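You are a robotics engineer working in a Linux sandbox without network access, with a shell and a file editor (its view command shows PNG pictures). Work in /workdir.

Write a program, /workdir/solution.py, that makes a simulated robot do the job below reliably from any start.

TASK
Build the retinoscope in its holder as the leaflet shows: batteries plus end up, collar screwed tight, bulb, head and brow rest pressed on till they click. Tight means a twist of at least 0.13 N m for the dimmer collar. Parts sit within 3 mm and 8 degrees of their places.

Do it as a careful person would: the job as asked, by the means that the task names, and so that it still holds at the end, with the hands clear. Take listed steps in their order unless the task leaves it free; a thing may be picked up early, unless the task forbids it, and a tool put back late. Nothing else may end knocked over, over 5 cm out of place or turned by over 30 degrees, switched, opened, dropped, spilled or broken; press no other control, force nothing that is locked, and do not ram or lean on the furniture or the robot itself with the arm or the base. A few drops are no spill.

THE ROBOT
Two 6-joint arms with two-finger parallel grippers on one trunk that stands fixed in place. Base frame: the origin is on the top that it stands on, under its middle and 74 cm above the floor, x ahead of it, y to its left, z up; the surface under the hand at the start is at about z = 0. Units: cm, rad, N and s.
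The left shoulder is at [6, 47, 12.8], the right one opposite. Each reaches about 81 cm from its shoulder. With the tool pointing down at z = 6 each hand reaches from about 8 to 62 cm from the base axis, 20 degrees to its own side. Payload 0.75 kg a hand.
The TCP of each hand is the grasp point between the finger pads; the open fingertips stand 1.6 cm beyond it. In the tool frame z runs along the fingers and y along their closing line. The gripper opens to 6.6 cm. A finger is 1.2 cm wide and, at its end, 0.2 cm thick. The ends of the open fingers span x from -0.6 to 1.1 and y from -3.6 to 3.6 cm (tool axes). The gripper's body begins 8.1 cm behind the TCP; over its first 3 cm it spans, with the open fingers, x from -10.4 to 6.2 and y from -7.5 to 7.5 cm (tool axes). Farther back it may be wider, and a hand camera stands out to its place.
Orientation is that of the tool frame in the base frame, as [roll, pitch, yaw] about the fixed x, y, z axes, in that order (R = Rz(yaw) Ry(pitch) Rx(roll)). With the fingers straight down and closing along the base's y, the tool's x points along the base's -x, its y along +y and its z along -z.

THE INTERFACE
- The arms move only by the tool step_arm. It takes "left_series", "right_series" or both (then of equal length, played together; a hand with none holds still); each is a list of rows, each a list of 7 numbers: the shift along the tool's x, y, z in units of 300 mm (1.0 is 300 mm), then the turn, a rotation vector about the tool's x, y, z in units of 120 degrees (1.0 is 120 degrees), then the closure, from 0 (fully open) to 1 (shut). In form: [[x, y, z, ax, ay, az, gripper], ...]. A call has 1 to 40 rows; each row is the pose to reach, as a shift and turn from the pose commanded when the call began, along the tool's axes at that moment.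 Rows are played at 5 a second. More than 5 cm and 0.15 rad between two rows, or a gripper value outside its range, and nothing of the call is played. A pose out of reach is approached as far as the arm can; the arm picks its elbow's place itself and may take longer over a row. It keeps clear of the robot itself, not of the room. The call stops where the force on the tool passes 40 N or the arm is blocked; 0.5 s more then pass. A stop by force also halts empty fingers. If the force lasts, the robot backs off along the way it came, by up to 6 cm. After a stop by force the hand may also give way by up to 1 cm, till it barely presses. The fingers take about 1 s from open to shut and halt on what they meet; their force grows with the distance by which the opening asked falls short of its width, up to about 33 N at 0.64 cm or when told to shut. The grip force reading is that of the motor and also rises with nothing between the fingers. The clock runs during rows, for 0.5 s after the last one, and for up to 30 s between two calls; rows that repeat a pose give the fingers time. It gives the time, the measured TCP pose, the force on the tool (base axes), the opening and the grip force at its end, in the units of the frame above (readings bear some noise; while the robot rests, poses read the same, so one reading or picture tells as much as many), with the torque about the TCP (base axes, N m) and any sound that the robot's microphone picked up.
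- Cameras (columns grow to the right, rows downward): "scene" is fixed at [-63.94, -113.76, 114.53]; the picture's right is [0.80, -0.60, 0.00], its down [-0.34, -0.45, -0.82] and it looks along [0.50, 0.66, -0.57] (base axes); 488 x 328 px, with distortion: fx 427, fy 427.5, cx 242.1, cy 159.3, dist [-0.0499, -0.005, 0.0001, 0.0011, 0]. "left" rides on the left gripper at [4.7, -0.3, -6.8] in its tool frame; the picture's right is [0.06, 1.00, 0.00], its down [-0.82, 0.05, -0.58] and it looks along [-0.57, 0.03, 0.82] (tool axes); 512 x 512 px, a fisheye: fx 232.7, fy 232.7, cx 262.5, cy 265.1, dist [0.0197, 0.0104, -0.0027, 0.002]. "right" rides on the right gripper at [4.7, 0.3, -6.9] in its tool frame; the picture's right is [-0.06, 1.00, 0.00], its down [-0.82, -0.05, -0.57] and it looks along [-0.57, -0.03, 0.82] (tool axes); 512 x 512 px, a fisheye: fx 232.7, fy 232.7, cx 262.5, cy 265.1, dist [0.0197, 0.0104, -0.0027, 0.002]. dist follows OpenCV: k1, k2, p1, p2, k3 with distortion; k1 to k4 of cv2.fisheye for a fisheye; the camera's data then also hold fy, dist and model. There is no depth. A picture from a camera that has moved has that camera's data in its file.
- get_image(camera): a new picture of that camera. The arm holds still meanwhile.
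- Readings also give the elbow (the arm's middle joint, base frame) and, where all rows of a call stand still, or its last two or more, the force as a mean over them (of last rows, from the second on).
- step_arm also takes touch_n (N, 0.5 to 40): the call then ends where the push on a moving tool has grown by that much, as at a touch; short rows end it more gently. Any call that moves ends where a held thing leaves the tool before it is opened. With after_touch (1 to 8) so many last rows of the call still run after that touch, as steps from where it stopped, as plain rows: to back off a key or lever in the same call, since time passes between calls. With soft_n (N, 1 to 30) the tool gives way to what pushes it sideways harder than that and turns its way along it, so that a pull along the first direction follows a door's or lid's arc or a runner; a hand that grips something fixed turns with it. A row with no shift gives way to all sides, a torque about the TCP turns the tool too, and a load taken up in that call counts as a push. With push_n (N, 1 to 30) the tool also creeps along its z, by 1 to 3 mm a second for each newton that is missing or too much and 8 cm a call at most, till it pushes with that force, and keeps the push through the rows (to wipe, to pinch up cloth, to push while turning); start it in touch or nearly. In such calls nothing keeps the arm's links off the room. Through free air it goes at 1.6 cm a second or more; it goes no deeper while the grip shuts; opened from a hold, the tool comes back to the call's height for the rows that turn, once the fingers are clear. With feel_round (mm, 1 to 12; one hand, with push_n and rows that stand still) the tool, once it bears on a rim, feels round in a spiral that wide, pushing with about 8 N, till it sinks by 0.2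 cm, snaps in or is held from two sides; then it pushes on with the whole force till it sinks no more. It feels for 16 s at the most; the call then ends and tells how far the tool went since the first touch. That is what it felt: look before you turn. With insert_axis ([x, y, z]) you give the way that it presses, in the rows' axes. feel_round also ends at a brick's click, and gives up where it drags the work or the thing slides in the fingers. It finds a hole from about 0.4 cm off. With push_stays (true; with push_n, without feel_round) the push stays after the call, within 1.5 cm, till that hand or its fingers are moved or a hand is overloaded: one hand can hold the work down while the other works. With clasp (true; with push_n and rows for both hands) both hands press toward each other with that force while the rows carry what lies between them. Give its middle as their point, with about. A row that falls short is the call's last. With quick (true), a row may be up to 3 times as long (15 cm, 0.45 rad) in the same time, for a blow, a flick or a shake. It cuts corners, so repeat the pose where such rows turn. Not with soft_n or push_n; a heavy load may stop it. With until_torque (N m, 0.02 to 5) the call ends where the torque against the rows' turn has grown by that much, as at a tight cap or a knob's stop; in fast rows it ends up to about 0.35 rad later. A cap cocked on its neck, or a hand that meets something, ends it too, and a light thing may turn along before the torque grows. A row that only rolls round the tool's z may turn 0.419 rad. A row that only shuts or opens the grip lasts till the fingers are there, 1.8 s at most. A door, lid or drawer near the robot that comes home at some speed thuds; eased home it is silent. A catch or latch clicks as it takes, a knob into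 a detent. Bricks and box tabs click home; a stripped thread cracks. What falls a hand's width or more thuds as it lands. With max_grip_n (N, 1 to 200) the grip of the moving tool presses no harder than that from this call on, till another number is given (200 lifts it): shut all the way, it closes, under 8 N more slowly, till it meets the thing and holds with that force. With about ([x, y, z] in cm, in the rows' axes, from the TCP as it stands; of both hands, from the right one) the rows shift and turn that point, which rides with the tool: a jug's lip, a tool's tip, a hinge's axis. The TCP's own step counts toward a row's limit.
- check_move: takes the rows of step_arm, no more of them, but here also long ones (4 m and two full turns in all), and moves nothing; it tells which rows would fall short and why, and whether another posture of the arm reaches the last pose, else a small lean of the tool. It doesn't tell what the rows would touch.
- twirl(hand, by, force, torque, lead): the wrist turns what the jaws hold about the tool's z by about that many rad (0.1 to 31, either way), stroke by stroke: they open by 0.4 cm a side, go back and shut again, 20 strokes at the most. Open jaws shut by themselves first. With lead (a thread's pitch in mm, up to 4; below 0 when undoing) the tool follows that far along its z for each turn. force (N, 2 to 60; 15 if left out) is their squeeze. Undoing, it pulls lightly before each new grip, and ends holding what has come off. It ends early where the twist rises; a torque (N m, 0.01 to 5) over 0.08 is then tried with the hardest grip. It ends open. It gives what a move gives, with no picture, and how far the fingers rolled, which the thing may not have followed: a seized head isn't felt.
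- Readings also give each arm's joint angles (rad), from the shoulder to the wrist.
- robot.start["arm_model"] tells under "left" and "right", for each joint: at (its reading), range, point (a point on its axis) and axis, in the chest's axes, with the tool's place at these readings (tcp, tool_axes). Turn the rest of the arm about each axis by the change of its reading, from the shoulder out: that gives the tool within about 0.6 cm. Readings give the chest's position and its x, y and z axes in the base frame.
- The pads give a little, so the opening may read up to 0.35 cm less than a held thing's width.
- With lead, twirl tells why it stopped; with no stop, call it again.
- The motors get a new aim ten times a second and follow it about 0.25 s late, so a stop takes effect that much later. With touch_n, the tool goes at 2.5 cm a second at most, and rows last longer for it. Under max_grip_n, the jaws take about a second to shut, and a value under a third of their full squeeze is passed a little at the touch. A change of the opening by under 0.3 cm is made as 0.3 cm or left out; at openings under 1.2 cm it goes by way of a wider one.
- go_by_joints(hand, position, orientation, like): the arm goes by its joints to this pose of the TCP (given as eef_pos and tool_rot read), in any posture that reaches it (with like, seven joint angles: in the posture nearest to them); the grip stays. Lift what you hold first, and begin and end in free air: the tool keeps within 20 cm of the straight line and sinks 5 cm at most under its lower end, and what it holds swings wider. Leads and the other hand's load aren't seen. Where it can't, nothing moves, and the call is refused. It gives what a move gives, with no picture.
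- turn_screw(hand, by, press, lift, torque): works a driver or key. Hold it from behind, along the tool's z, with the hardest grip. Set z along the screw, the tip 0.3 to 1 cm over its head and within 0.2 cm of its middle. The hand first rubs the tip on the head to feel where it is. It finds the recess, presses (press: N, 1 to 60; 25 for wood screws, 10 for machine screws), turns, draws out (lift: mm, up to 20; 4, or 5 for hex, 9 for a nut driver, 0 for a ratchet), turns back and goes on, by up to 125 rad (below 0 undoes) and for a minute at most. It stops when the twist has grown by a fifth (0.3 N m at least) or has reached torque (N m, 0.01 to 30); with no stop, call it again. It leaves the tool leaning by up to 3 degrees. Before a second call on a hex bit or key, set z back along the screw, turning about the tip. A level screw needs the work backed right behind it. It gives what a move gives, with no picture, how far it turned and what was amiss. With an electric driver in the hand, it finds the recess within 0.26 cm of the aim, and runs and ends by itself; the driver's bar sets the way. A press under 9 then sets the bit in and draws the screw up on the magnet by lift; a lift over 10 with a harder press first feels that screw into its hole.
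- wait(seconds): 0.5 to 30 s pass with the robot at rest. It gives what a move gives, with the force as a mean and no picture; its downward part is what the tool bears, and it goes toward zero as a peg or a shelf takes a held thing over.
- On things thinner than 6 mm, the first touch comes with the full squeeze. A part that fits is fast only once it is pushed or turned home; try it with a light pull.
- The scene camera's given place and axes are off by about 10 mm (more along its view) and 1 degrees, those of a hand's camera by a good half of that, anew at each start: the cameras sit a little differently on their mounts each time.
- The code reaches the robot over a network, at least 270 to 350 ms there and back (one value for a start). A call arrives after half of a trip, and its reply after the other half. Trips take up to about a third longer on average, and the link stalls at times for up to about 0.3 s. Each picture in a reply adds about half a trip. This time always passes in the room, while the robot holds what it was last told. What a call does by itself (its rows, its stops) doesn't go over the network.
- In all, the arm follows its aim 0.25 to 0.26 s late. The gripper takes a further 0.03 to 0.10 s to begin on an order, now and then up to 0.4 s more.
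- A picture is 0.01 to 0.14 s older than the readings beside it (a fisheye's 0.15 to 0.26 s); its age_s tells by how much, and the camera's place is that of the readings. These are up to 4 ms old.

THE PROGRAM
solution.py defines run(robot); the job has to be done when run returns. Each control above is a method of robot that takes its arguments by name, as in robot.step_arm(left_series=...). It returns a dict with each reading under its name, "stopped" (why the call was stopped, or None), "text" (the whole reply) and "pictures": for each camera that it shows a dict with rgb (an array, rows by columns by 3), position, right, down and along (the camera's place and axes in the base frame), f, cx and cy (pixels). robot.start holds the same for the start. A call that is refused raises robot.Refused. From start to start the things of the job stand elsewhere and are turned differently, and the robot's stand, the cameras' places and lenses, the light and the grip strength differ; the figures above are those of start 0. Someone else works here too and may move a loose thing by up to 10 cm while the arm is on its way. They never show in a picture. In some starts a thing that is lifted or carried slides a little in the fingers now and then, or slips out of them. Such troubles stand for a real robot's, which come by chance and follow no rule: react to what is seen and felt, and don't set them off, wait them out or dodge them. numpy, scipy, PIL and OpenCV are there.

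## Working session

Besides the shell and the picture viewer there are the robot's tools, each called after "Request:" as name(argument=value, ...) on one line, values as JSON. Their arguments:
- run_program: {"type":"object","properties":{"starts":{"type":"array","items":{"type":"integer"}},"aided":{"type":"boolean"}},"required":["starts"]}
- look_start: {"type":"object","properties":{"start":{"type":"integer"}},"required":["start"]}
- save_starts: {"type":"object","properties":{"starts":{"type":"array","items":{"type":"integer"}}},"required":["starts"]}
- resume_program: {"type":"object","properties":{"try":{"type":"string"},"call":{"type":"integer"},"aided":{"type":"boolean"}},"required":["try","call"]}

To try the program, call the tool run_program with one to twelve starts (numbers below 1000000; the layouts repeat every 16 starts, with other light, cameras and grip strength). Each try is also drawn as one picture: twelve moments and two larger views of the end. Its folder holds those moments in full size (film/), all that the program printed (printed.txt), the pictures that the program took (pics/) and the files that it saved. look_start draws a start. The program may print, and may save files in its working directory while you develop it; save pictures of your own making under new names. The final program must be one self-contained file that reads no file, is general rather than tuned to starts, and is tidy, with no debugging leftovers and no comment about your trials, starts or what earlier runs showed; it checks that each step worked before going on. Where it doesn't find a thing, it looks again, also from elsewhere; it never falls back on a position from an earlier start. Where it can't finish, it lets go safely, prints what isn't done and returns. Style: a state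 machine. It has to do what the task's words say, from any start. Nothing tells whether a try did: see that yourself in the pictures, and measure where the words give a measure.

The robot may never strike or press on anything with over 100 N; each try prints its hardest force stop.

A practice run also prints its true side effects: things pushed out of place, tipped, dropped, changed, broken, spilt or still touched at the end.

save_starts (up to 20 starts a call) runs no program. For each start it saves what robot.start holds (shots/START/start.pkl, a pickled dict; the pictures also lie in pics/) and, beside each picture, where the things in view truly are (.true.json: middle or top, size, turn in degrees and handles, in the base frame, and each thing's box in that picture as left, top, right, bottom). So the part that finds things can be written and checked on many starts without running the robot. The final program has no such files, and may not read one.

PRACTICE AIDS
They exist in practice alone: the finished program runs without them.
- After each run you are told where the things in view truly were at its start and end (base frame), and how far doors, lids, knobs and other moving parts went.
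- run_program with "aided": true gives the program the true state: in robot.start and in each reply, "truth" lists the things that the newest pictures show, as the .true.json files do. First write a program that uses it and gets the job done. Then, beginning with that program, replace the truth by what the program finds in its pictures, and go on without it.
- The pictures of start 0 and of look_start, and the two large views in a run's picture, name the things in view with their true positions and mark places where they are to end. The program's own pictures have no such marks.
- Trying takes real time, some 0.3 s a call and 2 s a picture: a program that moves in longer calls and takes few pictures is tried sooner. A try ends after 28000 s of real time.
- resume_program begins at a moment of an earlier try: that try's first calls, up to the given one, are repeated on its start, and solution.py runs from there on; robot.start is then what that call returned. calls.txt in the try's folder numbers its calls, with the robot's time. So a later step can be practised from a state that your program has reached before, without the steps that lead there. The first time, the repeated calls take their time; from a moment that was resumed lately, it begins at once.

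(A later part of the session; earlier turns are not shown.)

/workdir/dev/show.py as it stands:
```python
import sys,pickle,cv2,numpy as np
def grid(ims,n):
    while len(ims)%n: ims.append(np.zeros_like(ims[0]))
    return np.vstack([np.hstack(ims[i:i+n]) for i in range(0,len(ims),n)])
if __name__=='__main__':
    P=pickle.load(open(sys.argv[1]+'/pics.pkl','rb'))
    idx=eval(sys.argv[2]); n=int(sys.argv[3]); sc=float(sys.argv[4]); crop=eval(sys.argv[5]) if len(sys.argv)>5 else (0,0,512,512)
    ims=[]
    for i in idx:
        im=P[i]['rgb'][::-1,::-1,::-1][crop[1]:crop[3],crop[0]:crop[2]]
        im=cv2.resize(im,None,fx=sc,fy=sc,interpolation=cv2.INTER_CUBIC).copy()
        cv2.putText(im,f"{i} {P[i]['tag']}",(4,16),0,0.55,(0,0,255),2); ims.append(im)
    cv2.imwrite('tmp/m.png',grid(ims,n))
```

View /workdir/tmp/m.png

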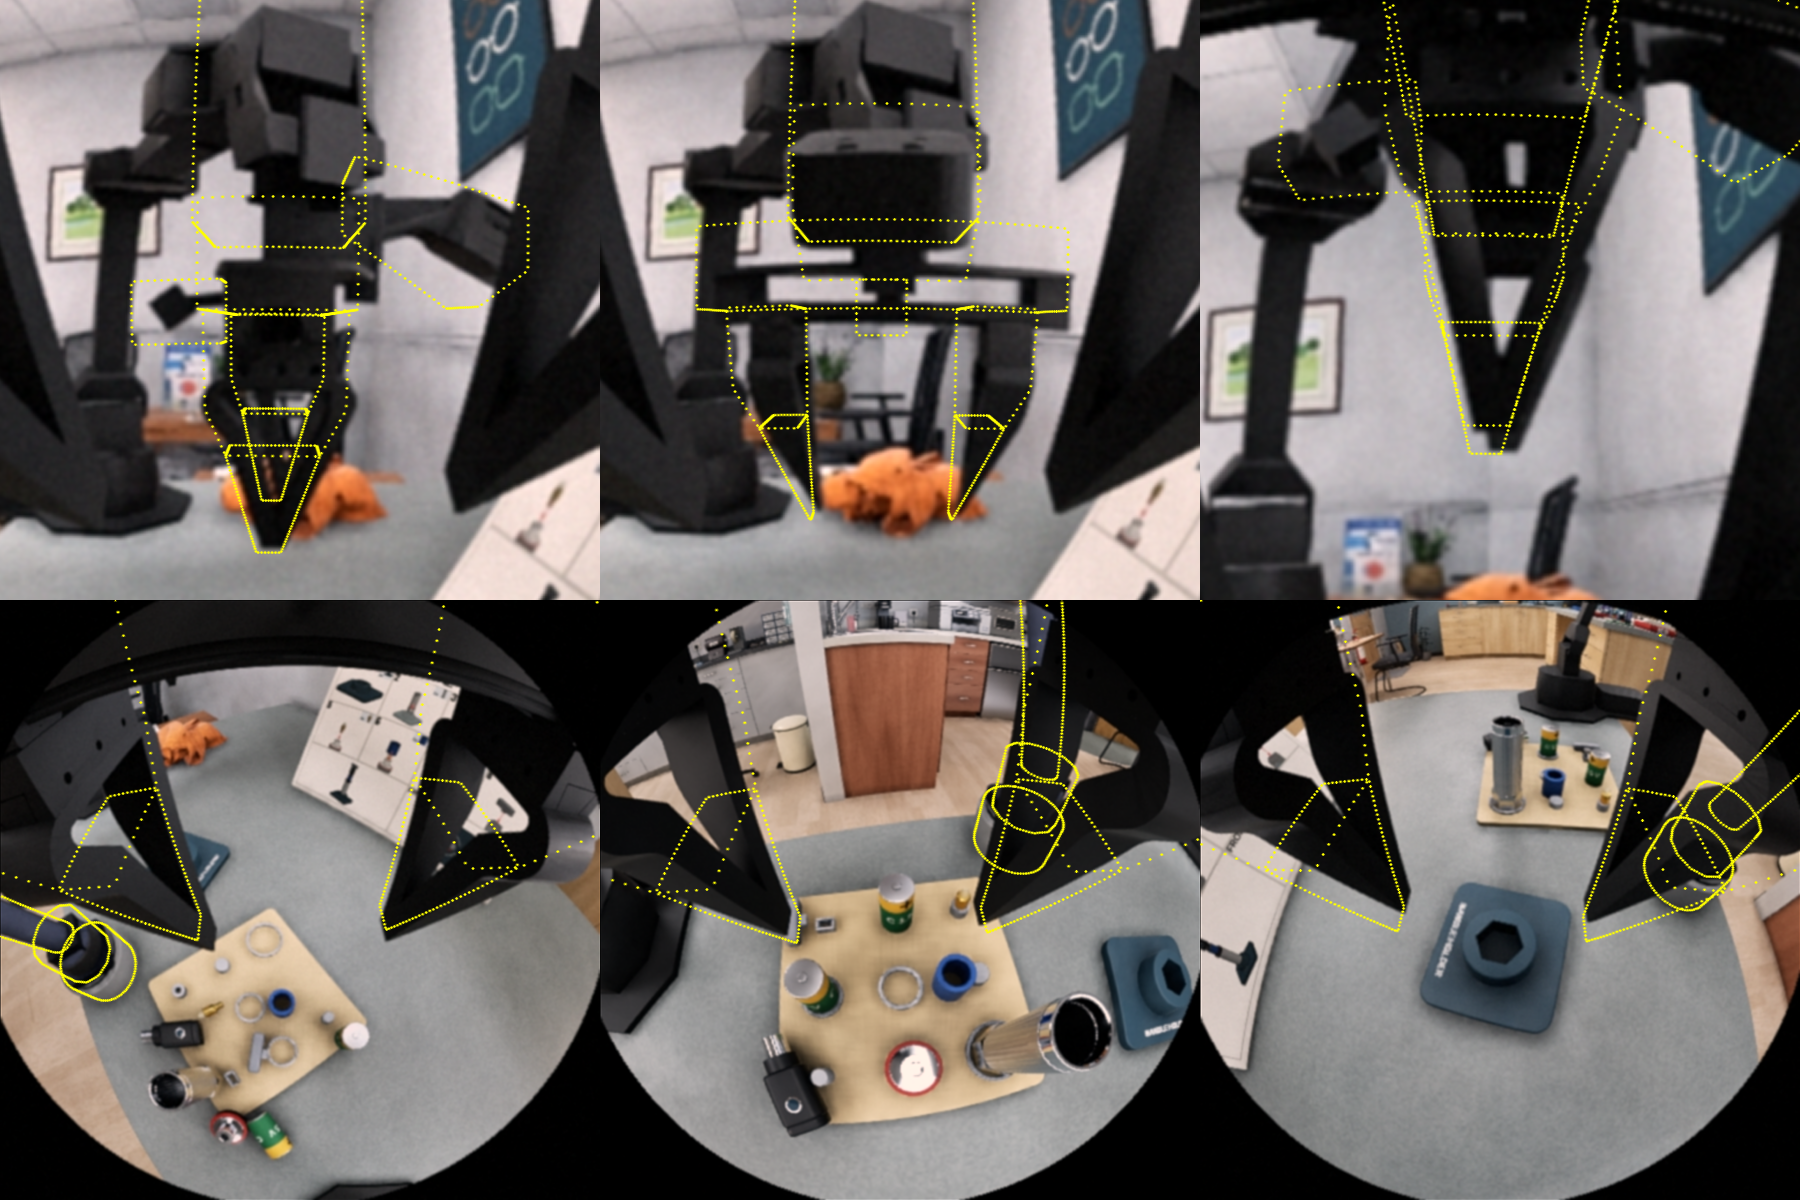

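```bash
cd /workdir; ls -la . src exp dev runs | head -120
```

```text
.:
total 52
drwxr-xr-x 10 agent agent 4096 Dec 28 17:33 .
drwxr-xr-x 22 root  root  4096 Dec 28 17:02 ..
drwxr-xr-x  2 agent agent 4096 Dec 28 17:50 dev
drwxr-xr-x  2 agent agent 4096 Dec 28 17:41 exp
drwxr-xr-x  2 agent agent 4096 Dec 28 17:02 pics
drwxr-xr-x 18 agent agent 4096 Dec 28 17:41 runs
drwxr-xr-x 18 agent agent 4096 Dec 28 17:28 shots
-rw-r--r--  1 agent agent 5976 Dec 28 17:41 solution.py
drwxr-xr-x  2 agent agent 4096 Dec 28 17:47 src
drwxr-xr-x  3 agent agent 4096 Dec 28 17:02 start0
drwxr-xr-x  2 agent agent 4096 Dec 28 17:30 tmp

dev:
total 48
drwxr-xr-x  2 agent agent 4096 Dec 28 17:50 .
drwxr-xr-x 10 agent agent 4096 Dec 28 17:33 ..
-rw-r--r--  1 agent agent 1647 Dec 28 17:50 common.py
-rw-r--r--  1 agent agent  780 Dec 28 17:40 crop.py
-rw-r--r--  1 agent agent 3009 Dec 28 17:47 shape.py
-rw-r--r--  1 agent agent  701 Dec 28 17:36 show.py
-rw-r--r--  1 agent agent 1099 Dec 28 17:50 t1.py
-rw-r--r--  1 agent agent  585 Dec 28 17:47 t2.py
-rw-r--r--  1 agent agent 1813 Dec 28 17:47 t3.py
-rw-r--r--  1 agent agent 2777 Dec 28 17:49 t4.py
-rw-r--r--  1 agent agent  571 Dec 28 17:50 t5.py
-rw-r--r--  1 agent agent 1614 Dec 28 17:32 tc.py

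exp:
total 24
drwxr-xr-x  2 agent agent 4096 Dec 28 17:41 .
drwxr-xr-x 10 agent agent 4096 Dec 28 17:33 ..
-rw-r--r--  1 agent agent 3179 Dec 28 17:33 arm0.py
-rw-r--r--  1 agent agent 1484 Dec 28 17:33 e2.py
-rw-r--r--  1 agent agent  748 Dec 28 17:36 e3.py
-rw-r--r--  1 agent agent 1510 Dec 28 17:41 e4.py

runs:
total 72
drwxr-xr-x 18 agent agent 4096 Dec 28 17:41 .
drwxr-xr-x 10 agent agent 4096 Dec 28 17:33 ..
drwxr-xr-x  3 agent agent 4096 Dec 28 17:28 002_start1
drwxr-xr-x  4 agent agent 4096 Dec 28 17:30 003_start3
drwxr-xr-x  4 agent agent 4096 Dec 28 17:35 004_start3
drwxr-xr-x  4 agent agent 4096 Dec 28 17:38 005_start0
drwxr-xr-x  4 agent agent 4096 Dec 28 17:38 005_start1
drwxr-xr-x  4 agent agent 4096 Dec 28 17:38 005_start11
drwxr-xr-x  4 agent agent 4096 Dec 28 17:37 005_start12
drwxr-xr-x  4 agent agent 4096 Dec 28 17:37 005_start13
drwxr-xr-x  4 agent agent 4096 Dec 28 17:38 005_start2
drwxr-xr-x  4 agent agent 4096 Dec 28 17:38 005_start4
drwxr-xr-x  4 agent agent 4096 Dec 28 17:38 005_start5
drwxr-xr-x  4 agent agent 4096 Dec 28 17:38 005_start6
drwxr-xr-x  4 agent agent 4096 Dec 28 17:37 005_start7
drwxr-xr-x  4 agent agent 4096 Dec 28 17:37 005_start8
drwxr-xr-x  4 agent agent 4096 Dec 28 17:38 005_start9
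drwxr-xr-x  4 agent agent 4096 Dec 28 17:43 006_start8

src:
total 36
drwxr-xr-x  2 agent agent  4096 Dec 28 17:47 .
drwxr-xr-x 10 agent agent  4096 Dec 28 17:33 ..
-rw-r--r--  1 agent agent  1905 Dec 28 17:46 a_head.py
-rw-r--r--  1 agent agent  9303 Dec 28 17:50 b_shapes.py
-rw-r--r--  1 agent agent 11014 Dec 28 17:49 c_sight.py
```

```bash
cd /workdir; cat src/a_head.py src/b_shapes.py
```

```text
import numpy as np
import cv2
from scipy.spatial import ConvexHull
from scipy.spatial.transform import Rotation

EX, EY, EZ = np.eye(3)


# ---------------------------------------------------------------- geometry

def unit(v):
    v = np.asarray(v, float)
    return v / (np.linalg.norm(v, axis=-1, keepdims=True) + 1e-12)


def turn(vector):
    return cv2.Rodrigues(np.array(vector, float))[0]


def turn_vector(R):
    return Rotation.from_matrix(R).as_rotvec()


def about(axis, degrees):
    return turn(unit(axis) * np.radians(degrees))


def angle(a, b):
    return np.degrees(np.arccos(np.clip(unit(a) @ unit(b), -1, 1)))


def heading_of(v):
    return np.degrees(np.arctan2(v[1], v[0]))


def wrap(degrees, period=360):
    return (degrees + period / 2) % period - period / 2


def swing(a, b):
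    """The shortest rotation that takes direction a to direction b."""
    return about(np.cross(a, b) + 1e-9 * EX, angle(a, b))


def pose(p=(0, 0, 0), R=np.eye(3)):
    T = np.eye(4)
    T[:3, :3], T[:3, 3] = R, p
    return T


def inv(T):
    return pose(-T[:3, :3].T @ T[:3, 3], T[:3, :3].T)


def carry(T, points):
    return np.asarray(points) @ T[:3, :3].T + T[:3, 3]


def shifted(T, d):
    return pose(T[:3, 3] + d, T[:3, :3])


def turned(T, R, point):
    """T turned by R about a point."""
    return pose(point + R @ (T[:3, 3] - point), R @ T[:3, :3])


def gap(A, B):
    """Distance (cm) and angle (degrees) between two poses."""
    return (np.linalg.norm(A[:3, 3] - B[:3, 3]),
            np.degrees(np.linalg.norm(turn_vector(A[:3, :3].T @ B[:3, :3]))))


def blend(A, B, s):
    w = turn_vector(A[:3, :3].T @ B[:3, :3])
    return pose(A[:3, 3] + s * (B[:3, 3] - A[:3, 3]), A[:3, :3] @ turn(s * w))


def tool_axes(heading, lean=0.0):
    """Fingers down, the camera looking toward heading, the fingers leaning that way."""
    return about(EZ, heading) @ about(EY, 180 - lean)


# ---------------------------------------------------------------- shapes

def circle(r, n=28):
    a = (np.arange(n) + 0.5) * 2 * np.pi / n
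    return r * (1 + (np.pi / n) ** 2 / 3) * np.c_[np.cos(a), np.sin(a)]


def hexagon(flats):
    a = np.radians(30 + 60 * np.arange(6))
    return flats / np.sqrt(3) * np.c_[np.cos(a), np.sin(a)]


def oblong(w, d, r=0.0, r_left=None):
    """A rectangle with rounded corners; those at -x may have a radius of their own."""
    points = []
    for k, (sx, sy) in enumerate(((1, 1), (-1, 1), (-1, -1), (1, -1))):
        c = r if sx > 0 or r_left is None else r_left
        a = np.radians(90 * k + np.linspace(0, 90, 5 if c else 1))
        points.append(np.c_[sx * (w / 2 - c) + c * np.cos(a), sy * (d / 2 - c) + c * np.sin(a)])
    return np.vstack(points)


def layer(outline, z):
    return np.c_[outline, np.full(len(outline), float(z))]


def prism(outline, z0, z1):
    return np.vstack([layer(outline, z0), layer(outline, z1)])


def disc(r, z0, z1):
    return prism(circle(r, 28 if r > 0.7 else 16), z0, z1)


class Solid:
    """A convex piece of a thing, with the paint of its faces and points along its edges."""

    def __init__(self, points, paint, top=None, spacing=0.3):
        hull = ConvexHull(points)
        self.corners = np.asarray(points, float)[hull.vertices]
        planes, face = np.unique(hull.equations.round(5), axis=0, return_inverse=True)
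        self.normals, self.offsets = planes[:, :3], -planes[:, 3]
        self.paints = np.array([PAINT[top if top and n[2] > 0.95 else paint] for n in self.normals])
        self.middle = self.corners.mean(0)
        self.radius = np.linalg.norm(self.corners - self.middle, axis=1).max()
        edges = []
        for i, (corners, others) in enumerate(zip(hull.simplices, hull.neighbors)):
            for k, j in enumerate(others):
                if i < j and self.normals[face[i]] @ self.normals[face[j]] < 0.9999:
                    a, b = hull.points[np.delete(corners, k)]
                    length = np.linalg.norm(b - a)
                    n = max(1, round(length / spacing))
                    edges += [np.r_[a + (b - a) * (m + 0.5) / n, unit(b - a), length / n, face[i], face[j]]
                              for m in range(n) if length > 0.04]
        edges = np.array(edges)
        self.points, self.tangents, self.lengths = edges[:, :3], edges[:, 3:6], edges[:, 6]
        self.sides = edges[:, 7:].astype(int)
        self.painted = self.paints[self.sides[:, 0]] != self.paints[self.sides[:, 1]]

    def outline(self, eye):
        """Which edge points can show as edges from eye."""
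        front = (self.normals @ eye > self.offsets)[self.sides]
        return (front[:, 0] != front[:, 1]) | (front[:, 0] & self.painted)

    def cast(self, eye, rays):
        """The rays that hit, how far along, and the paint there."""
        to = self.middle - eye
        near = np.flatnonzero((rays @ to) ** 2 > to @ to - self.radius ** 2)
        rate = rays[near] @ self.normals.T
        t = (self.offsets - self.normals @ eye) / np.where(abs(rate) < 1e-9, 1e-9, rate)
        entry = np.where(rate <= -1e-9, t, -np.inf)
        face, t_in = entry.argmax(1), entry.max(1)
        hit = (t_in < np.where(rate > -1e-9, t, np.inf).min(1)) & (t_in > 0)
        return near[hit], t_in[hit], self.paints[face[hit]]

    def distance(self, points):
        """About how far the points lie outside."""
        return (points @ self.normals.T - self.offsets).max(-1)


class Body:
    """A rigid thing: its solids and where it is believed to be."""

    def __init__(self, kind, T=None, solids=None):
        self.kind, self.T = kind, T
        self.solids = SHAPES[kind] if solids is None else solids
        self.corners = np.vstack([s.corners for s in self.solids])
        self.middle = (self.corners.min(0) + self.corners.max(0)) / 2
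        self.radius = np.linalg.norm(self.corners - self.middle, axis=1).max()

    @property
    def centre(self):
        return carry(self.T, self.middle)

    @property
    def axis(self):
        return self.T[:3, 2]

    def distance(self, points):
        local = carry(inv(self.T), points)
        return np.min([s.distance(local) for s in self.solids], axis=0)


# The span of each paint in log brightness, log red/green and log blue/green, against the table's colour.
COLOURS = {
    'room': [(-3.0, 1.0), (-2.0, 2.0), (-2.0, 2.0)],
    'table': [(-0.9, 0.3), (-0.025, 0.015), (-0.02, 0.015)],
    'wood': [(-0.7, 0.45), (0.10, 0.2), (-0.33, -0.16)],
    'rim': [(-1.5, -0.4), (0.05, 0.2), (-0.38, -0.1)],
    'teal': [(-1.1, -0.2), (-0.4, -0.14), (0.10, 0.22)],
    'slate': [(-1.8, -0.7), (-0.5, -0.25), (0.13, 0.25)],
    'hole': [(-3.0, -1.1), (-0.35, 0.1), (-0.1, 0.3)],
    'chrome': [(-2.2, 0.7), (-0.02, 0.17), (-0.26, 0.08)],
    'green': [(-2.0, -0.1), (-0.9, -0.25), (-0.65, -0.15)],
    'yellow': [(-1.2, 0.3), (0.18, 0.42), (-1.4, -0.55)],
    'white': [(-0.5, 0.7), (0.02, 0.09), (-0.04, 0.04)],
    'blue': [(-2.0, 0.0), (-0.7, -0.15), (0.35, 0.85)],
    'red': [(-1.4, 0.0), (0.42, 1.2), (-0.25, 0.05)],
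    'black': [(-2.7, -0.75), (-0.02, 0.09), (-0.08, 0.08)],
    'brass': [(-1.2, 0.35), (0.16, 0.42), (-1.1, -0.45)],
    'glass': [(-0.3, 0.4), (0.05, 0.15), (-0.25, -0.05)],
    'grey': [(-0.9, 0.25), (0.0, 0.04), (0.035, 0.09)],
    'steel': [(-0.9, 0.4), (0.01, 0.06), (-0.02, 0.05)],
    'hand': [(-3.0, -0.8), (-0.1, 0.15), (-0.15, 0.15)],
}
PAINT = {name: i for i, name in enumerate(COLOURS)}
SPANS = np.array(list(COLOURS.values()), np.float32)


def on_face(points, y, z):
    """Points made along z, set on the face that looks along y."""
    return np.c_[points[:, 0], y + np.sign(y) * points[:, 2], z + points[:, 1]]


def at(points, x, y):
    return points + [x, y, 0]


def softened(w, d, r, r_left, z0, z1, bevel):
    inner = oblong(w - 2 * bevel, d - 2 * bevel, r - bevel, r_left - bevel)
    return np.vstack([prism(inner, z0, z1), prism(oblong(w, d, r, r_left), z0 + bevel, z1 - bevel)])


def seat_ring(r, x, y):
    return [Solid(at(disc(r + 0.29, 0.8, 1.15), x, y), 'steel'), Solid(at(disc(r, 1.15, 1.155), x, y), 'wood')]


SHAPES = {
    'holder': [Solid(prism(oblong(11.97, 10.97, 1.2), 0.05, 1.05), 'slate', 'teal', 0.5),
               Solid(disc(2.72, 1.05, 3.4), 'slate', 'teal'),
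               Solid(prism(hexagon(3.27), 3.4, 3.405), 'hole')],
    'board': [Solid(prism(oblong(19, 19, 1.0), 0, 0.8), 'rim', 'wood', 0.6),
              *seat_ring(1.95, -6, 6), *seat_ring(1.4, 0, 0), *seat_ring(1.4, 6, 0),
              Solid(at(disc(0.8, 0.8, 1.6), -6, 0), 'steel'), Solid(at(disc(0.73, 0.8, 1.7), -6, -6), 'steel'),
              Solid(at(disc(0.55, 0.8, 2.8), 6, 6), 'steel'),
              Solid(at(prism(oblong(1.6, 1.0), 0.8, 1.4), 5.5, -6), 'steel')],
    'handle': [Solid(prism(hexagon(3.2), 0, 2.0), 'chrome'), Solid(disc(1.6, 2.0, 10.8), 'chrome'),
               Solid(disc(1.38, 10.8, 10.805), 'hole')],
    'battery': [Solid(disc(1.3, 0, 3.4), 'green'), Solid(disc(1.3, 3.4, 4.85), 'yellow', 'white'),
                Solid(disc(1.25, -0.005, 0), 'white')],
    'collar': [Solid(disc(1.9, 0, 0.9), 'black'), Solid(disc(1.9, 0.9, 1.3), 'red'),
               Solid(np.vstack([layer(circle(1.65), 1.3), layer(circle(0.85), 1.7)]), 'chrome'),
               Solid(disc(0.85, 1.7, 3.0), 'chrome')],
    'bulb': [Solid(disc(0.33, 0, 1.0), 'brass'), Solid(disc(0.58, 1.0, 2.4), 'brass'),
             Solid(np.vstack([disc(0.37, 2.4, 2.9), layer(circle(0.17, 16), 3.2)]), 'glass')],
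    'sleeve': [Solid(disc(1.4, 0, 3.0), 'blue')],
    'head': [Solid(disc(0.9, 0, 1.5), 'chrome'), Solid(disc(1.2, 1.5, 2.5), 'black'),
             Solid(prism(oblong(3.0, 2.4, 0.6), 2.5, 6.1), 'black'),
             Solid(prism(oblong(2.8, 2.2, 0.6), 6.1, 6.8), 'black'),
             Solid(on_face(disc(0.5, 0, 0.05), 1.2, 4.9), 'chrome'),
             Solid(on_face(disc(1.0, 0, 0.1), -1.2, 4.9), 'chrome')],
    'brow rest': [Solid(prism(oblong(1.1, 0.5), 0, 0.6), 'steel'),
                  Solid(softened(4.4, 1.4, 0.6, 0.3, 0.6, 1.8, 0.12), 'grey')],
}


def block(x, y, z):
    return np.array([[a, b, c] for a in x for b in y for c in z], float)


# In the tool frame; a finger's y counts from its pad.
FINGER_TIP = np.vstack([block((-0.17, 0.84), (0, 0.06), (1.6,)), block((-1.52, 1.82), (0.29, 1.94), (-3,))])
FINGER_ROOT = np.vstack([FINGER_TIP[4:], block((-2.3, 2.4), (0.35, 2.8), (-4.8,)), block((-2.3, 2.4), (0.35, 3.0), (-8.1,))])
FINGERS = {side: [Solid(FINGER_TIP * [1, side, 1], 'hand', spacing=0.15), Solid(FINGER_ROOT * [1, side, 1], 'hand')]
           for side in (1, -1)}
PALM = [Solid(block((-2.4, 2.4), (-7.5, 7.5), (-11.5, -8.1)), 'hand'),
        Solid(block((-3.2, 3.2), (-3.6, 3.6), (-23.0, -11.5)), 'hand'),
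        Solid(np.vstack([block((-10.4, -6.5), (-2.3, 2.3), (-13.0, -10.3)), block((-8.2,), (-2.3, 2.3), (-8.6,)),
                         block((-3.0,), (-2.3, 2.3), (-14.5, -12.0))]), 'hand')]
LENS_BLOCK = Solid(block((2.4, 6.2), (-1.2, 1.2), (-9.5, -6.8)), 'hand')
SHAPES['mast'] = [Solid(disc(4.5, 0, 5.0), 'hand'),
                  Solid(np.vstack([layer(circle(3.5, 12), 5.0), layer(circle(3.5, 12), 11.0)]), 'hand'),
                  Solid(np.vstack([layer(circle(1.8, 12), 10.0), at(layer(circle(1.8, 12), 60.0), -18, 0)]), 'hand')]
```

```bash
cd /workdir; cat src/c_sight.py; cat exp/arm0.py; cat dev/common.py
```

```text
# ---------------------------------------------------------------- sight

def tones(rgb):
    logs = np.log(np.maximum(rgb, 0) + 12)
    return np.stack([np.log((rgb.mean(-1) + 12) / 162), logs[..., 0] - logs[..., 1], logs[..., 2] - logs[..., 1]], -1)


def match(tone, spans, slack):
    """From 0 to 1, how well tones lie within a paint's spans."""
    beyond = np.maximum(np.maximum(spans[..., 0] - tone, tone - spans[..., 1]), 0) / np.float32(slack)
    return np.exp(-0.5 * (beyond * beyond).sum(-1))


class View:
    """A picture of a hand's fisheye and the pose T of that camera."""

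    def __init__(self, picture):
        self.f = np.array([picture['f'], picture['fy']], float)
        self.c = np.array([picture['cx'], picture['cy']], float)
        self.k = np.array(picture['dist'], float)
        axes = Rotation.from_matrix(np.array([picture['right'], picture['down'], picture['along']]).T)
        self.read = pose(picture['position'], axes.as_matrix())
        self.T = self.read.copy()
        self.rgb = cv2.GaussianBlur(picture['rgb'].astype(np.float32), (0, 0), 0.7)
        self.angles = np.linspace(0, 1.7, 1000)
        self.radii = self.bend(self.angles)
        self.blockers = []
        self.balance()

    def balance(self):
        """Scale the colours so that the table is a middle grey."""
        spots = np.mgrid[0:40:0.7, -38:38:0.7, 0:1].reshape(3, -1).T
        pixels = self.project(spots)
        colours = self.sample(self.rgb, pixels[self.inside(pixels)][None])[0]
        tone = tones(colours)
        plain = (tone[:, 0] > -0.9) & (abs(tone[:, 1] + 0.05) < 0.1) & (abs(tone[:, 2]) < 0.085)
        if plain.sum() > 30:
            self.rgb *= 150 / np.median(colours[plain], axis=0)

    def bend(self, a):
        b = a * a
        return a * (1 + b * (self.k[0] + b * (self.k[1] + b * (self.k[2] + b * self.k[3]))))

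    def lens(self, X):
        r = np.hypot(X[..., 0], X[..., 1]) + 1e-9
        return self.c + self.f * X[..., :2] * (self.bend(np.minimum(np.arctan2(r, X[..., 2]), 1.7)) / r)[..., None]

    def project(self, points):
        return self.lens((points - self.T[:3, 3]) @ self.T[:3, :3])

    def rays(self, pixels):
        m = (pixels - self.c) / self.f
        r = np.linalg.norm(m, axis=-1) + 1e-9
        a = np.interp(r, self.radii, self.angles)
        return np.concatenate([m * (np.sin(a) / r)[..., None], np.cos(a)[..., None]], -1) @ self.T[:3, :3].T

    def inside(self, pixels, margin=6):
        size = np.array(self.rgb.shape[1::-1])
        return ((pixels > margin) & (pixels < size - 1 - margin)).all(-1) & \
            (np.linalg.norm(pixels - size / 2, axis=-1) < 0.5 * size[0] - margin)

    def sample(self, image, pixels):
        grid = pixels.astype(np.float32).reshape(-1, pixels.shape[-2], 2)
        return cv2.remap(image, grid, None, cv2.INTER_LINEAR, borderMode=cv2.BORDER_REPLICATE).reshape(
            pixels.shape[:-1] + image.shape[2:])

    def cast(self, rays, bodies):
        """Depth, paint and the index of the body that each ray meets first."""
        eye = self.T[:3, 3]
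        depth = eye[2] / np.maximum(-rays[:, 2], 1e-6)
        spot = eye + rays * depth[:, None]
        paint = np.where((spot[:, 0] > -4) & (spot[:, 0] < 42) & (abs(spot[:, 1]) < 38), PAINT['table'], PAINT['room'])
        owner = np.full(len(rays), -1)
        for i, body in enumerate(bodies):
            to = body.centre - eye
            near = np.flatnonzero((rays @ to) ** 2 > to @ to - body.radius ** 2)
            if len(near):
                local_eye, local = carry(inv(body.T), eye), rays[near] @ body.T[:3, :3]
                for solid in body.solids:
                    hit, t, colour = solid.cast(local_eye, local)
                    front = t < depth[near[hit]] + 0.5 * (owner[near[hit]] < 0) * t
                    hit = near[hit[front]]
                    depth[hit], paint[hit], owner[hit] = t[front], colour[front], i
        return depth, paint, owner


class Edges:
    """The edges of one body that a view should show, and where it does show them."""

    def __init__(self, view, body, scene):
        self.view, self.body = view, body
        eye = view.T[:3, 3]
        local_eye = carry(inv(body.T), eye)
        picks = [(s, s.outline(local_eye)) for s in body.solids]
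        points, tangents, lengths = (np.concatenate([getattr(s, name)[keep] for s, keep in picks])
                                     for name in ('points', 'tangents', 'lengths'))
        pixels = view.project(carry(body.T, points))
        along = (view.project(carry(body.T, points + 0.01 * tangents)) - pixels) * 100
        normals = unit(along)[:, ::-1] * [1, -1]
        keep = view.inside(pixels)
        points, pixels, normals = points[keep], pixels[keep], normals[keep]
        weights = np.minimum(np.linalg.norm(along, axis=1) * lengths / 5, 1.5)[keep]
        rays = view.rays(pixels + np.array([0, -1.0, 1.0, -3.5, 3.5])[:, None, None] * normals)
        depth, paint, owner = (a.reshape(5, -1) for a in view.cast(rays.reshape(-1, 3), scene))
        keep = (depth[0] > np.linalg.norm(carry(body.T, points) - eye, axis=1) - 0.08) | (owner[0] < 0)
        keep &= (paint[1] != paint[2]) & (owner[1:3] == scene.index(body)).any(0)
        if body.kind != 'finger':
            keep &= (paint != PAINT['hand']).all(0)
        self.points, self.pixels, self.normals = points[keep], pixels[keep], normals[keep]
        self.paints, self.weights = paint[1:3, keep], weights[keep]
        self.own = owner[1:3, keep] == scene.index(body)
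        self.found = self.trust = None

    def profiles(self, reach):
        """Offsets along the normals, and how well each looks like the edge that is wanted."""
        offsets = np.arange(-reach - 3, reach + 3.1, 0.5)
        line = self.pixels[:, None] + offsets[None, :, None] * self.normals[:, None]
        side = self.normals[:, None, ::-1] * [1.2, -1.2]
        colours = sum(self.view.sample(self.view.rgb, line + k * side) for k in (-1, 0, 1)) / 3
        slope = np.linalg.norm(colours[:, 7:-5] - colours[:, 5:-7], axis=-1)
        tone, look = tones(colours), 1.0
        for paints, own, part in zip(self.paints, self.own, (tone[:, 1:-11], tone[:, 11:-1])):
            floor = np.where(own, 0.05, 0.3)[:, None]
            look = look * (floor + (1 - floor) * match(part, SPANS[paints][:, None], (0.3, 0.08, 0.09)))
        return offsets[6:-6], slope, look

    def search(self, reach, slide=False):
        """Pick the best edge on each normal; with slide, first shift them all together."""
        if not len(self.points):
            self.found, self.trust = self.pixels, self.weights
            return
        offsets, slope, look = self.profiles(reach)
        strength = look * slope / (slope + 12)
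        expected, spread = np.zeros(len(slope)), reach / 2
        if slide:
            shifts = np.mgrid[-reach:reach + 1, -reach:reach + 1].reshape(2, -1).T
            shifts = shifts[np.linalg.norm(shifts, axis=1) <= reach]
            index = np.round((shifts @ self.normals.T + reach) * 2).astype(int)
            total = strength[np.arange(len(slope)), index] @ self.weights
            total *= 1 - 0.15 * (np.linalg.norm(shifts, axis=1) / reach) ** 2
            expected, spread = self.normals @ shifts[total.argmax()], max(2.0, reach / 4)
        peaks = (slope[:, 1:-1] >= slope[:, :-2]) & (slope[:, 1:-1] > slope[:, 2:])
        merit = peaks * strength[:, 1:-1] * np.exp(-0.5 * ((offsets[1:-1] - expected[:, None]) / spread) ** 2)
        rows, best = np.arange(len(slope)), merit.argmax(1) + 1
        a, b, c = slope[rows, best - 1], slope[rows, best], slope[rows, best + 1]
        offset = offsets[best] + 0.25 * np.clip((c - a) / np.maximum(2 * b - a - c, 1e-6), -1, 1)
        self.found = self.pixels + offset[:, None] * self.normals
        self.trust = strength[rows, best] * (merit.max(1) > 0)

    def misses(self):
        return ((self.view.project(carry(self.body.T, self.points)) - self.found) * self.normals).sum(1)

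    def linearise(self):
        """Misses in pixels and their slopes by a shift and a turn of the body and of the camera."""
        world, T = carry(self.body.T, self.points), self.view.T
        pixels = self.view.project(world)
        slope = np.stack([((self.view.project(world + 1e-3 * e) - pixels) * self.normals).sum(1) * 1e3
                          for e in (EX, EY, EZ)], 1)
        return (((pixels - self.found) * self.normals).sum(1),
                np.c_[slope, np.cross(world - self.body.centre, slope)],
                -np.c_[slope, np.cross(world - T[:3, 3], slope)])

    def agreement(self):
        """The amount of edge that was found in place, and the amount that was looked for."""
        return (self.weights * self.trust * np.exp(-0.5 * (self.misses() / 0.9) ** 2)).sum(), self.weights.sum()


def anchor(thing):
    return thing.centre if isinstance(thing, Body) else thing.T[:3, 3]


class Belief:
    """A body or a view that a fit may move, and how firmly its present pose is known (cm, degrees)."""

    def __init__(self, thing, shift, tilt):
        self.thing, self.point, self.R = thing, anchor(thing).copy(), thing.T[:3, :3].copy()
        self.firmness = np.diag(1 / np.r_[np.broadcast_to(shift, 3), np.radians(np.broadcast_to(tilt, 3))] ** 2)

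    def error(self):
        return np.r_[anchor(self.thing) - self.point, turn_vector(self.thing.T[:3, :3] @ self.R.T)]

    def step(self, d):
        self.thing.T = shifted(turned(self.thing.T, turn(d[3:]), anchor(self.thing)), d[:3])


def fit(views, bodies, scene, beliefs, reaches=(8, 4, 2)):
    """Move the believed things till the bodies' edges lie on those in the views."""
    slot = {id(b.thing): slice(6 * i, 6 * i + 6) for i, b in enumerate(beliefs)}
    groups = []
    for round_, reach in enumerate(reaches):
        groups = [Edges(v, b, scene + v.blockers) for v in views for b in bodies if id(v) in slot or id(b) in slot]
        groups = [g for g in groups if len(g.points) > 2]
        for g in groups:
            g.search(reach, slide=reach > 4)
        for tolerance in (reach, reach / 2, max(reach / 4, 0.7), max(reach / 5, 0.5)):
            H, pull = np.zeros((6 * len(beliefs),) * 2), np.zeros(6 * len(beliefs))
            for b in beliefs:
                s = slot[id(b.thing)]
                H[s, s] += b.firmness
                pull[s] += b.firmness @ b.error()
            for g in groups:
                miss, by_body, by_view = g.linearise()
                w = g.weights * g.trust / (1 + (miss / tolerance) ** 2) / (1 + tolerance ** 2 / 4)
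                terms = [(slot[id(t)], J) for t, J in ((g.body, by_body), (g.view, by_view)) if id(t) in slot]
                for s, J in terms:
                    pull[s] += J.T @ (w * miss)
                    for s2, J2 in terms:
                        H[s, s2] += J.T @ (w[:, None] * J2)
            step = -np.linalg.solve(H, pull)
            for b in beliefs:
                b.step(step[slot[id(b.thing)]])
    return groups
import time, pickle
class Arm:
    def __init__(s, robot, name):
        s.robot, s.name = robot, name
        m = robot.start['arm_model'][name]
        pts = np.array(m['point'])
        s.shoulder = pts[1] + robot.start['chest position']
        s.sign = np.array([1,1,1,1,1,1.]) if name == 'right' else np.array([-1,1,1,-1,1,-1.])
        s.range = np.array(m['range'])[[0,1,3,4,5,6]]
        s.grip = 0.0
        s.read(robot.start); s.cmd = s.T.copy()
    def read(s, rep):
        n = s.name
        s.rep = rep
        s.T = pose(rep[n+'_eef_pos'], Rotation.from_euler('xyz', rep[n+'_tool_rot']).as_matrix())
        s.q = np.array(rep[n+'_joint angles'])[[0,1,3,4,5,6]] * s.sign
        s.width = rep[n+'_gripper_width']; s.force=np.array(rep.get(n+'_mean force', rep[n+'_contact_force']))
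    def fk(s, q):
        A = turn(EZ*q[0]) @ turn(EY*q[1]); B = A @ turn(EY*q[2])
        R = B @ turn(EZ*q[3]) @ turn(EY*q[4]) @ turn(EZ*q[5])
        return pose(s.shoulder + A @ [6,0,30] + B @ [0,0,30] + R @ [0,0,19.97], R)
    def ik(s, T, near=None):
        near = s.q if near is None else near
        w = T[:3,3] - 19.97*T[:3,2] - s.shoulder
        a, b, off = np.hypot(6,30), 30.0, np.arctan2(6,30)
        d = np.linalg.norm(w)
        if d > a+b-0.3: return None
        q0 = np.arctan2(w[1], w[0])
        bend = np.arccos((d*d-a*a-b*b)/(2*a*b))
        q1 = np.arctan2(np.hypot(w[0],w[1]), w[2]) - np.arctan2(b*np.sin(bend), a+b*np.cos(bend)) - off
        q2 = bend + off
        M = (turn(EZ*q0) @ turn(EY*(q1+q2))).T @ T[:3,:3]
        best = None
        for sg in (1,-1):
            q = np.array([q0,q1,q2,np.arctan2(sg*M[1,2], sg*M[0,2]), sg*np.arccos(np.clip(M[2,2],-1,1)), np.arctan2(sg*M[2,1], -sg*M[2,0])])
            if best is None or abs(q-near).sum() < abs(best-near).sum(): best = q
        return best if (best > s.range[:,0]).all() and (best < s.range[:,1]).all() else None
    def row(s, T, grip=None):
        D = inv(s.cmd) @ T
        return [float(v) for v in np.r_[D[:3,3]/30, turn_vector(D[:3,:3])/np.radians(120), s.grip if grip is None else grip]]
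    def play(s, poses, **kw):
        for i in range(0, len(poses), 40):
            part = poses[i:i+40]
            rep = s.robot.step_arm(**{s.name+'_series': [s.row(T) for T in part]}, **kw)
            s.read(rep); s.cmd = part[-1]
            if rep['stopped'] or gap(s.cmd, s.T)[0] > 2.5:
                print('STOP', rep['stopped'], gap(s.cmd, s.T), rep['text'].split('chest axes')[-1][50:]); s.cmd = s.T.copy(); break
        return rep
    def move(s, T, step=3.0, hold=2, **kw):
        if s.ik(T) is None:
            print('unreachable', s.name, T[:3,3]); return None
        d, a = gap(s.cmd, T)
        n = int(max(1, np.ceil(d/step), np.ceil(a/7.5)))
        return s.play([blend(s.cmd, T, k/n) for k in range(1, n+1)] + [T]*hold, **kw)
    def snap(s, tag=''):
        rep = s.robot.get_image(camera=s.name)
        pic = dict(rep['pictures'][s.name]); pic.update(tag=tag, hand=s.name, tool=s.T.copy(), q=s.q.copy(), width=s.width, truth=rep.get('truth'), force=s.force)
        PICS.append(pic); return pic
PICS = []
def save(): pickle.dump(PICS, open('pics.pkl','wb'))
import glob,pickle,sys,time,os
sys.path.insert(0,'/workdir/dev')
from show import grid
def source(parts='abc'):
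    return ''.join(open(f).read() for f in sorted(glob.glob('/workdir/src/*.py')) if os.path.basename(f)[0] in parts)
def load(run): return pickle.load(open(f'/workdir/runs/{run}/pics.pkl','rb'))
def tru(p,name,k=0): return [o for o in p['truth'] if name in o['name']][k]
def overlay(view,groups,centre=None,half=256,size=512,rgb=None,found=False):
    import numpy as np,cv2
    c=np.array([255.5,255.5]) if centre is None else np.array(centre); s=size/(2*half)
    M=np.array([[-s,0,s*c[0]+size/2],[0,-s,s*c[1]+size/2]])
    im=cv2.warpAffine(np.clip(view.rgb,0,255).astype(np.uint8)[:,:,::-1].copy(),M,(size,size),flags=cv2.INTER_CUBIC)
    for g in groups:
        if g.view is view:
            X=g.points@g.body.T[:3,:3].T+g.body.T[:3,3]
            for i,p in enumerate(view.project(X)):
                q=M@np.r_[p,1]; t=1 if g.trust is None else g.trust[i]
                cv2.circle(im,(int(q[0]*16),int(q[1]*16)),20,(0,255,0) if t>0.3 else (0,0,255),-1,cv2.LINE_AA,4)
    return im
def wire(im,view,bodies,centre=None,half=256,size=512,col=(0,255,255)):
    import numpy as np,cv2
    c=np.array([255.5,255.5]) if centre is None else np.array(centre); s=size/(2*half)
    M=np.array([[-s,0,s*c[0]+size/2],[0,-s,s*c[1]+size/2]])
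    for b in bodies:
        eye=(view.T[:3,3]-b.T[:3,3])@b.T[:3,:3]
        for so in b.solids:
            for p in view.project(so.points[so.outline(eye)]@b.T[:3,:3].T+b.T[:3,3]):
                q=M@np.r_[p,1]; cv2.circle(im,(int(q[0]*16),int(q[1]*16)),12,col,-1,cv2.LINE_AA,4)
    return im
```

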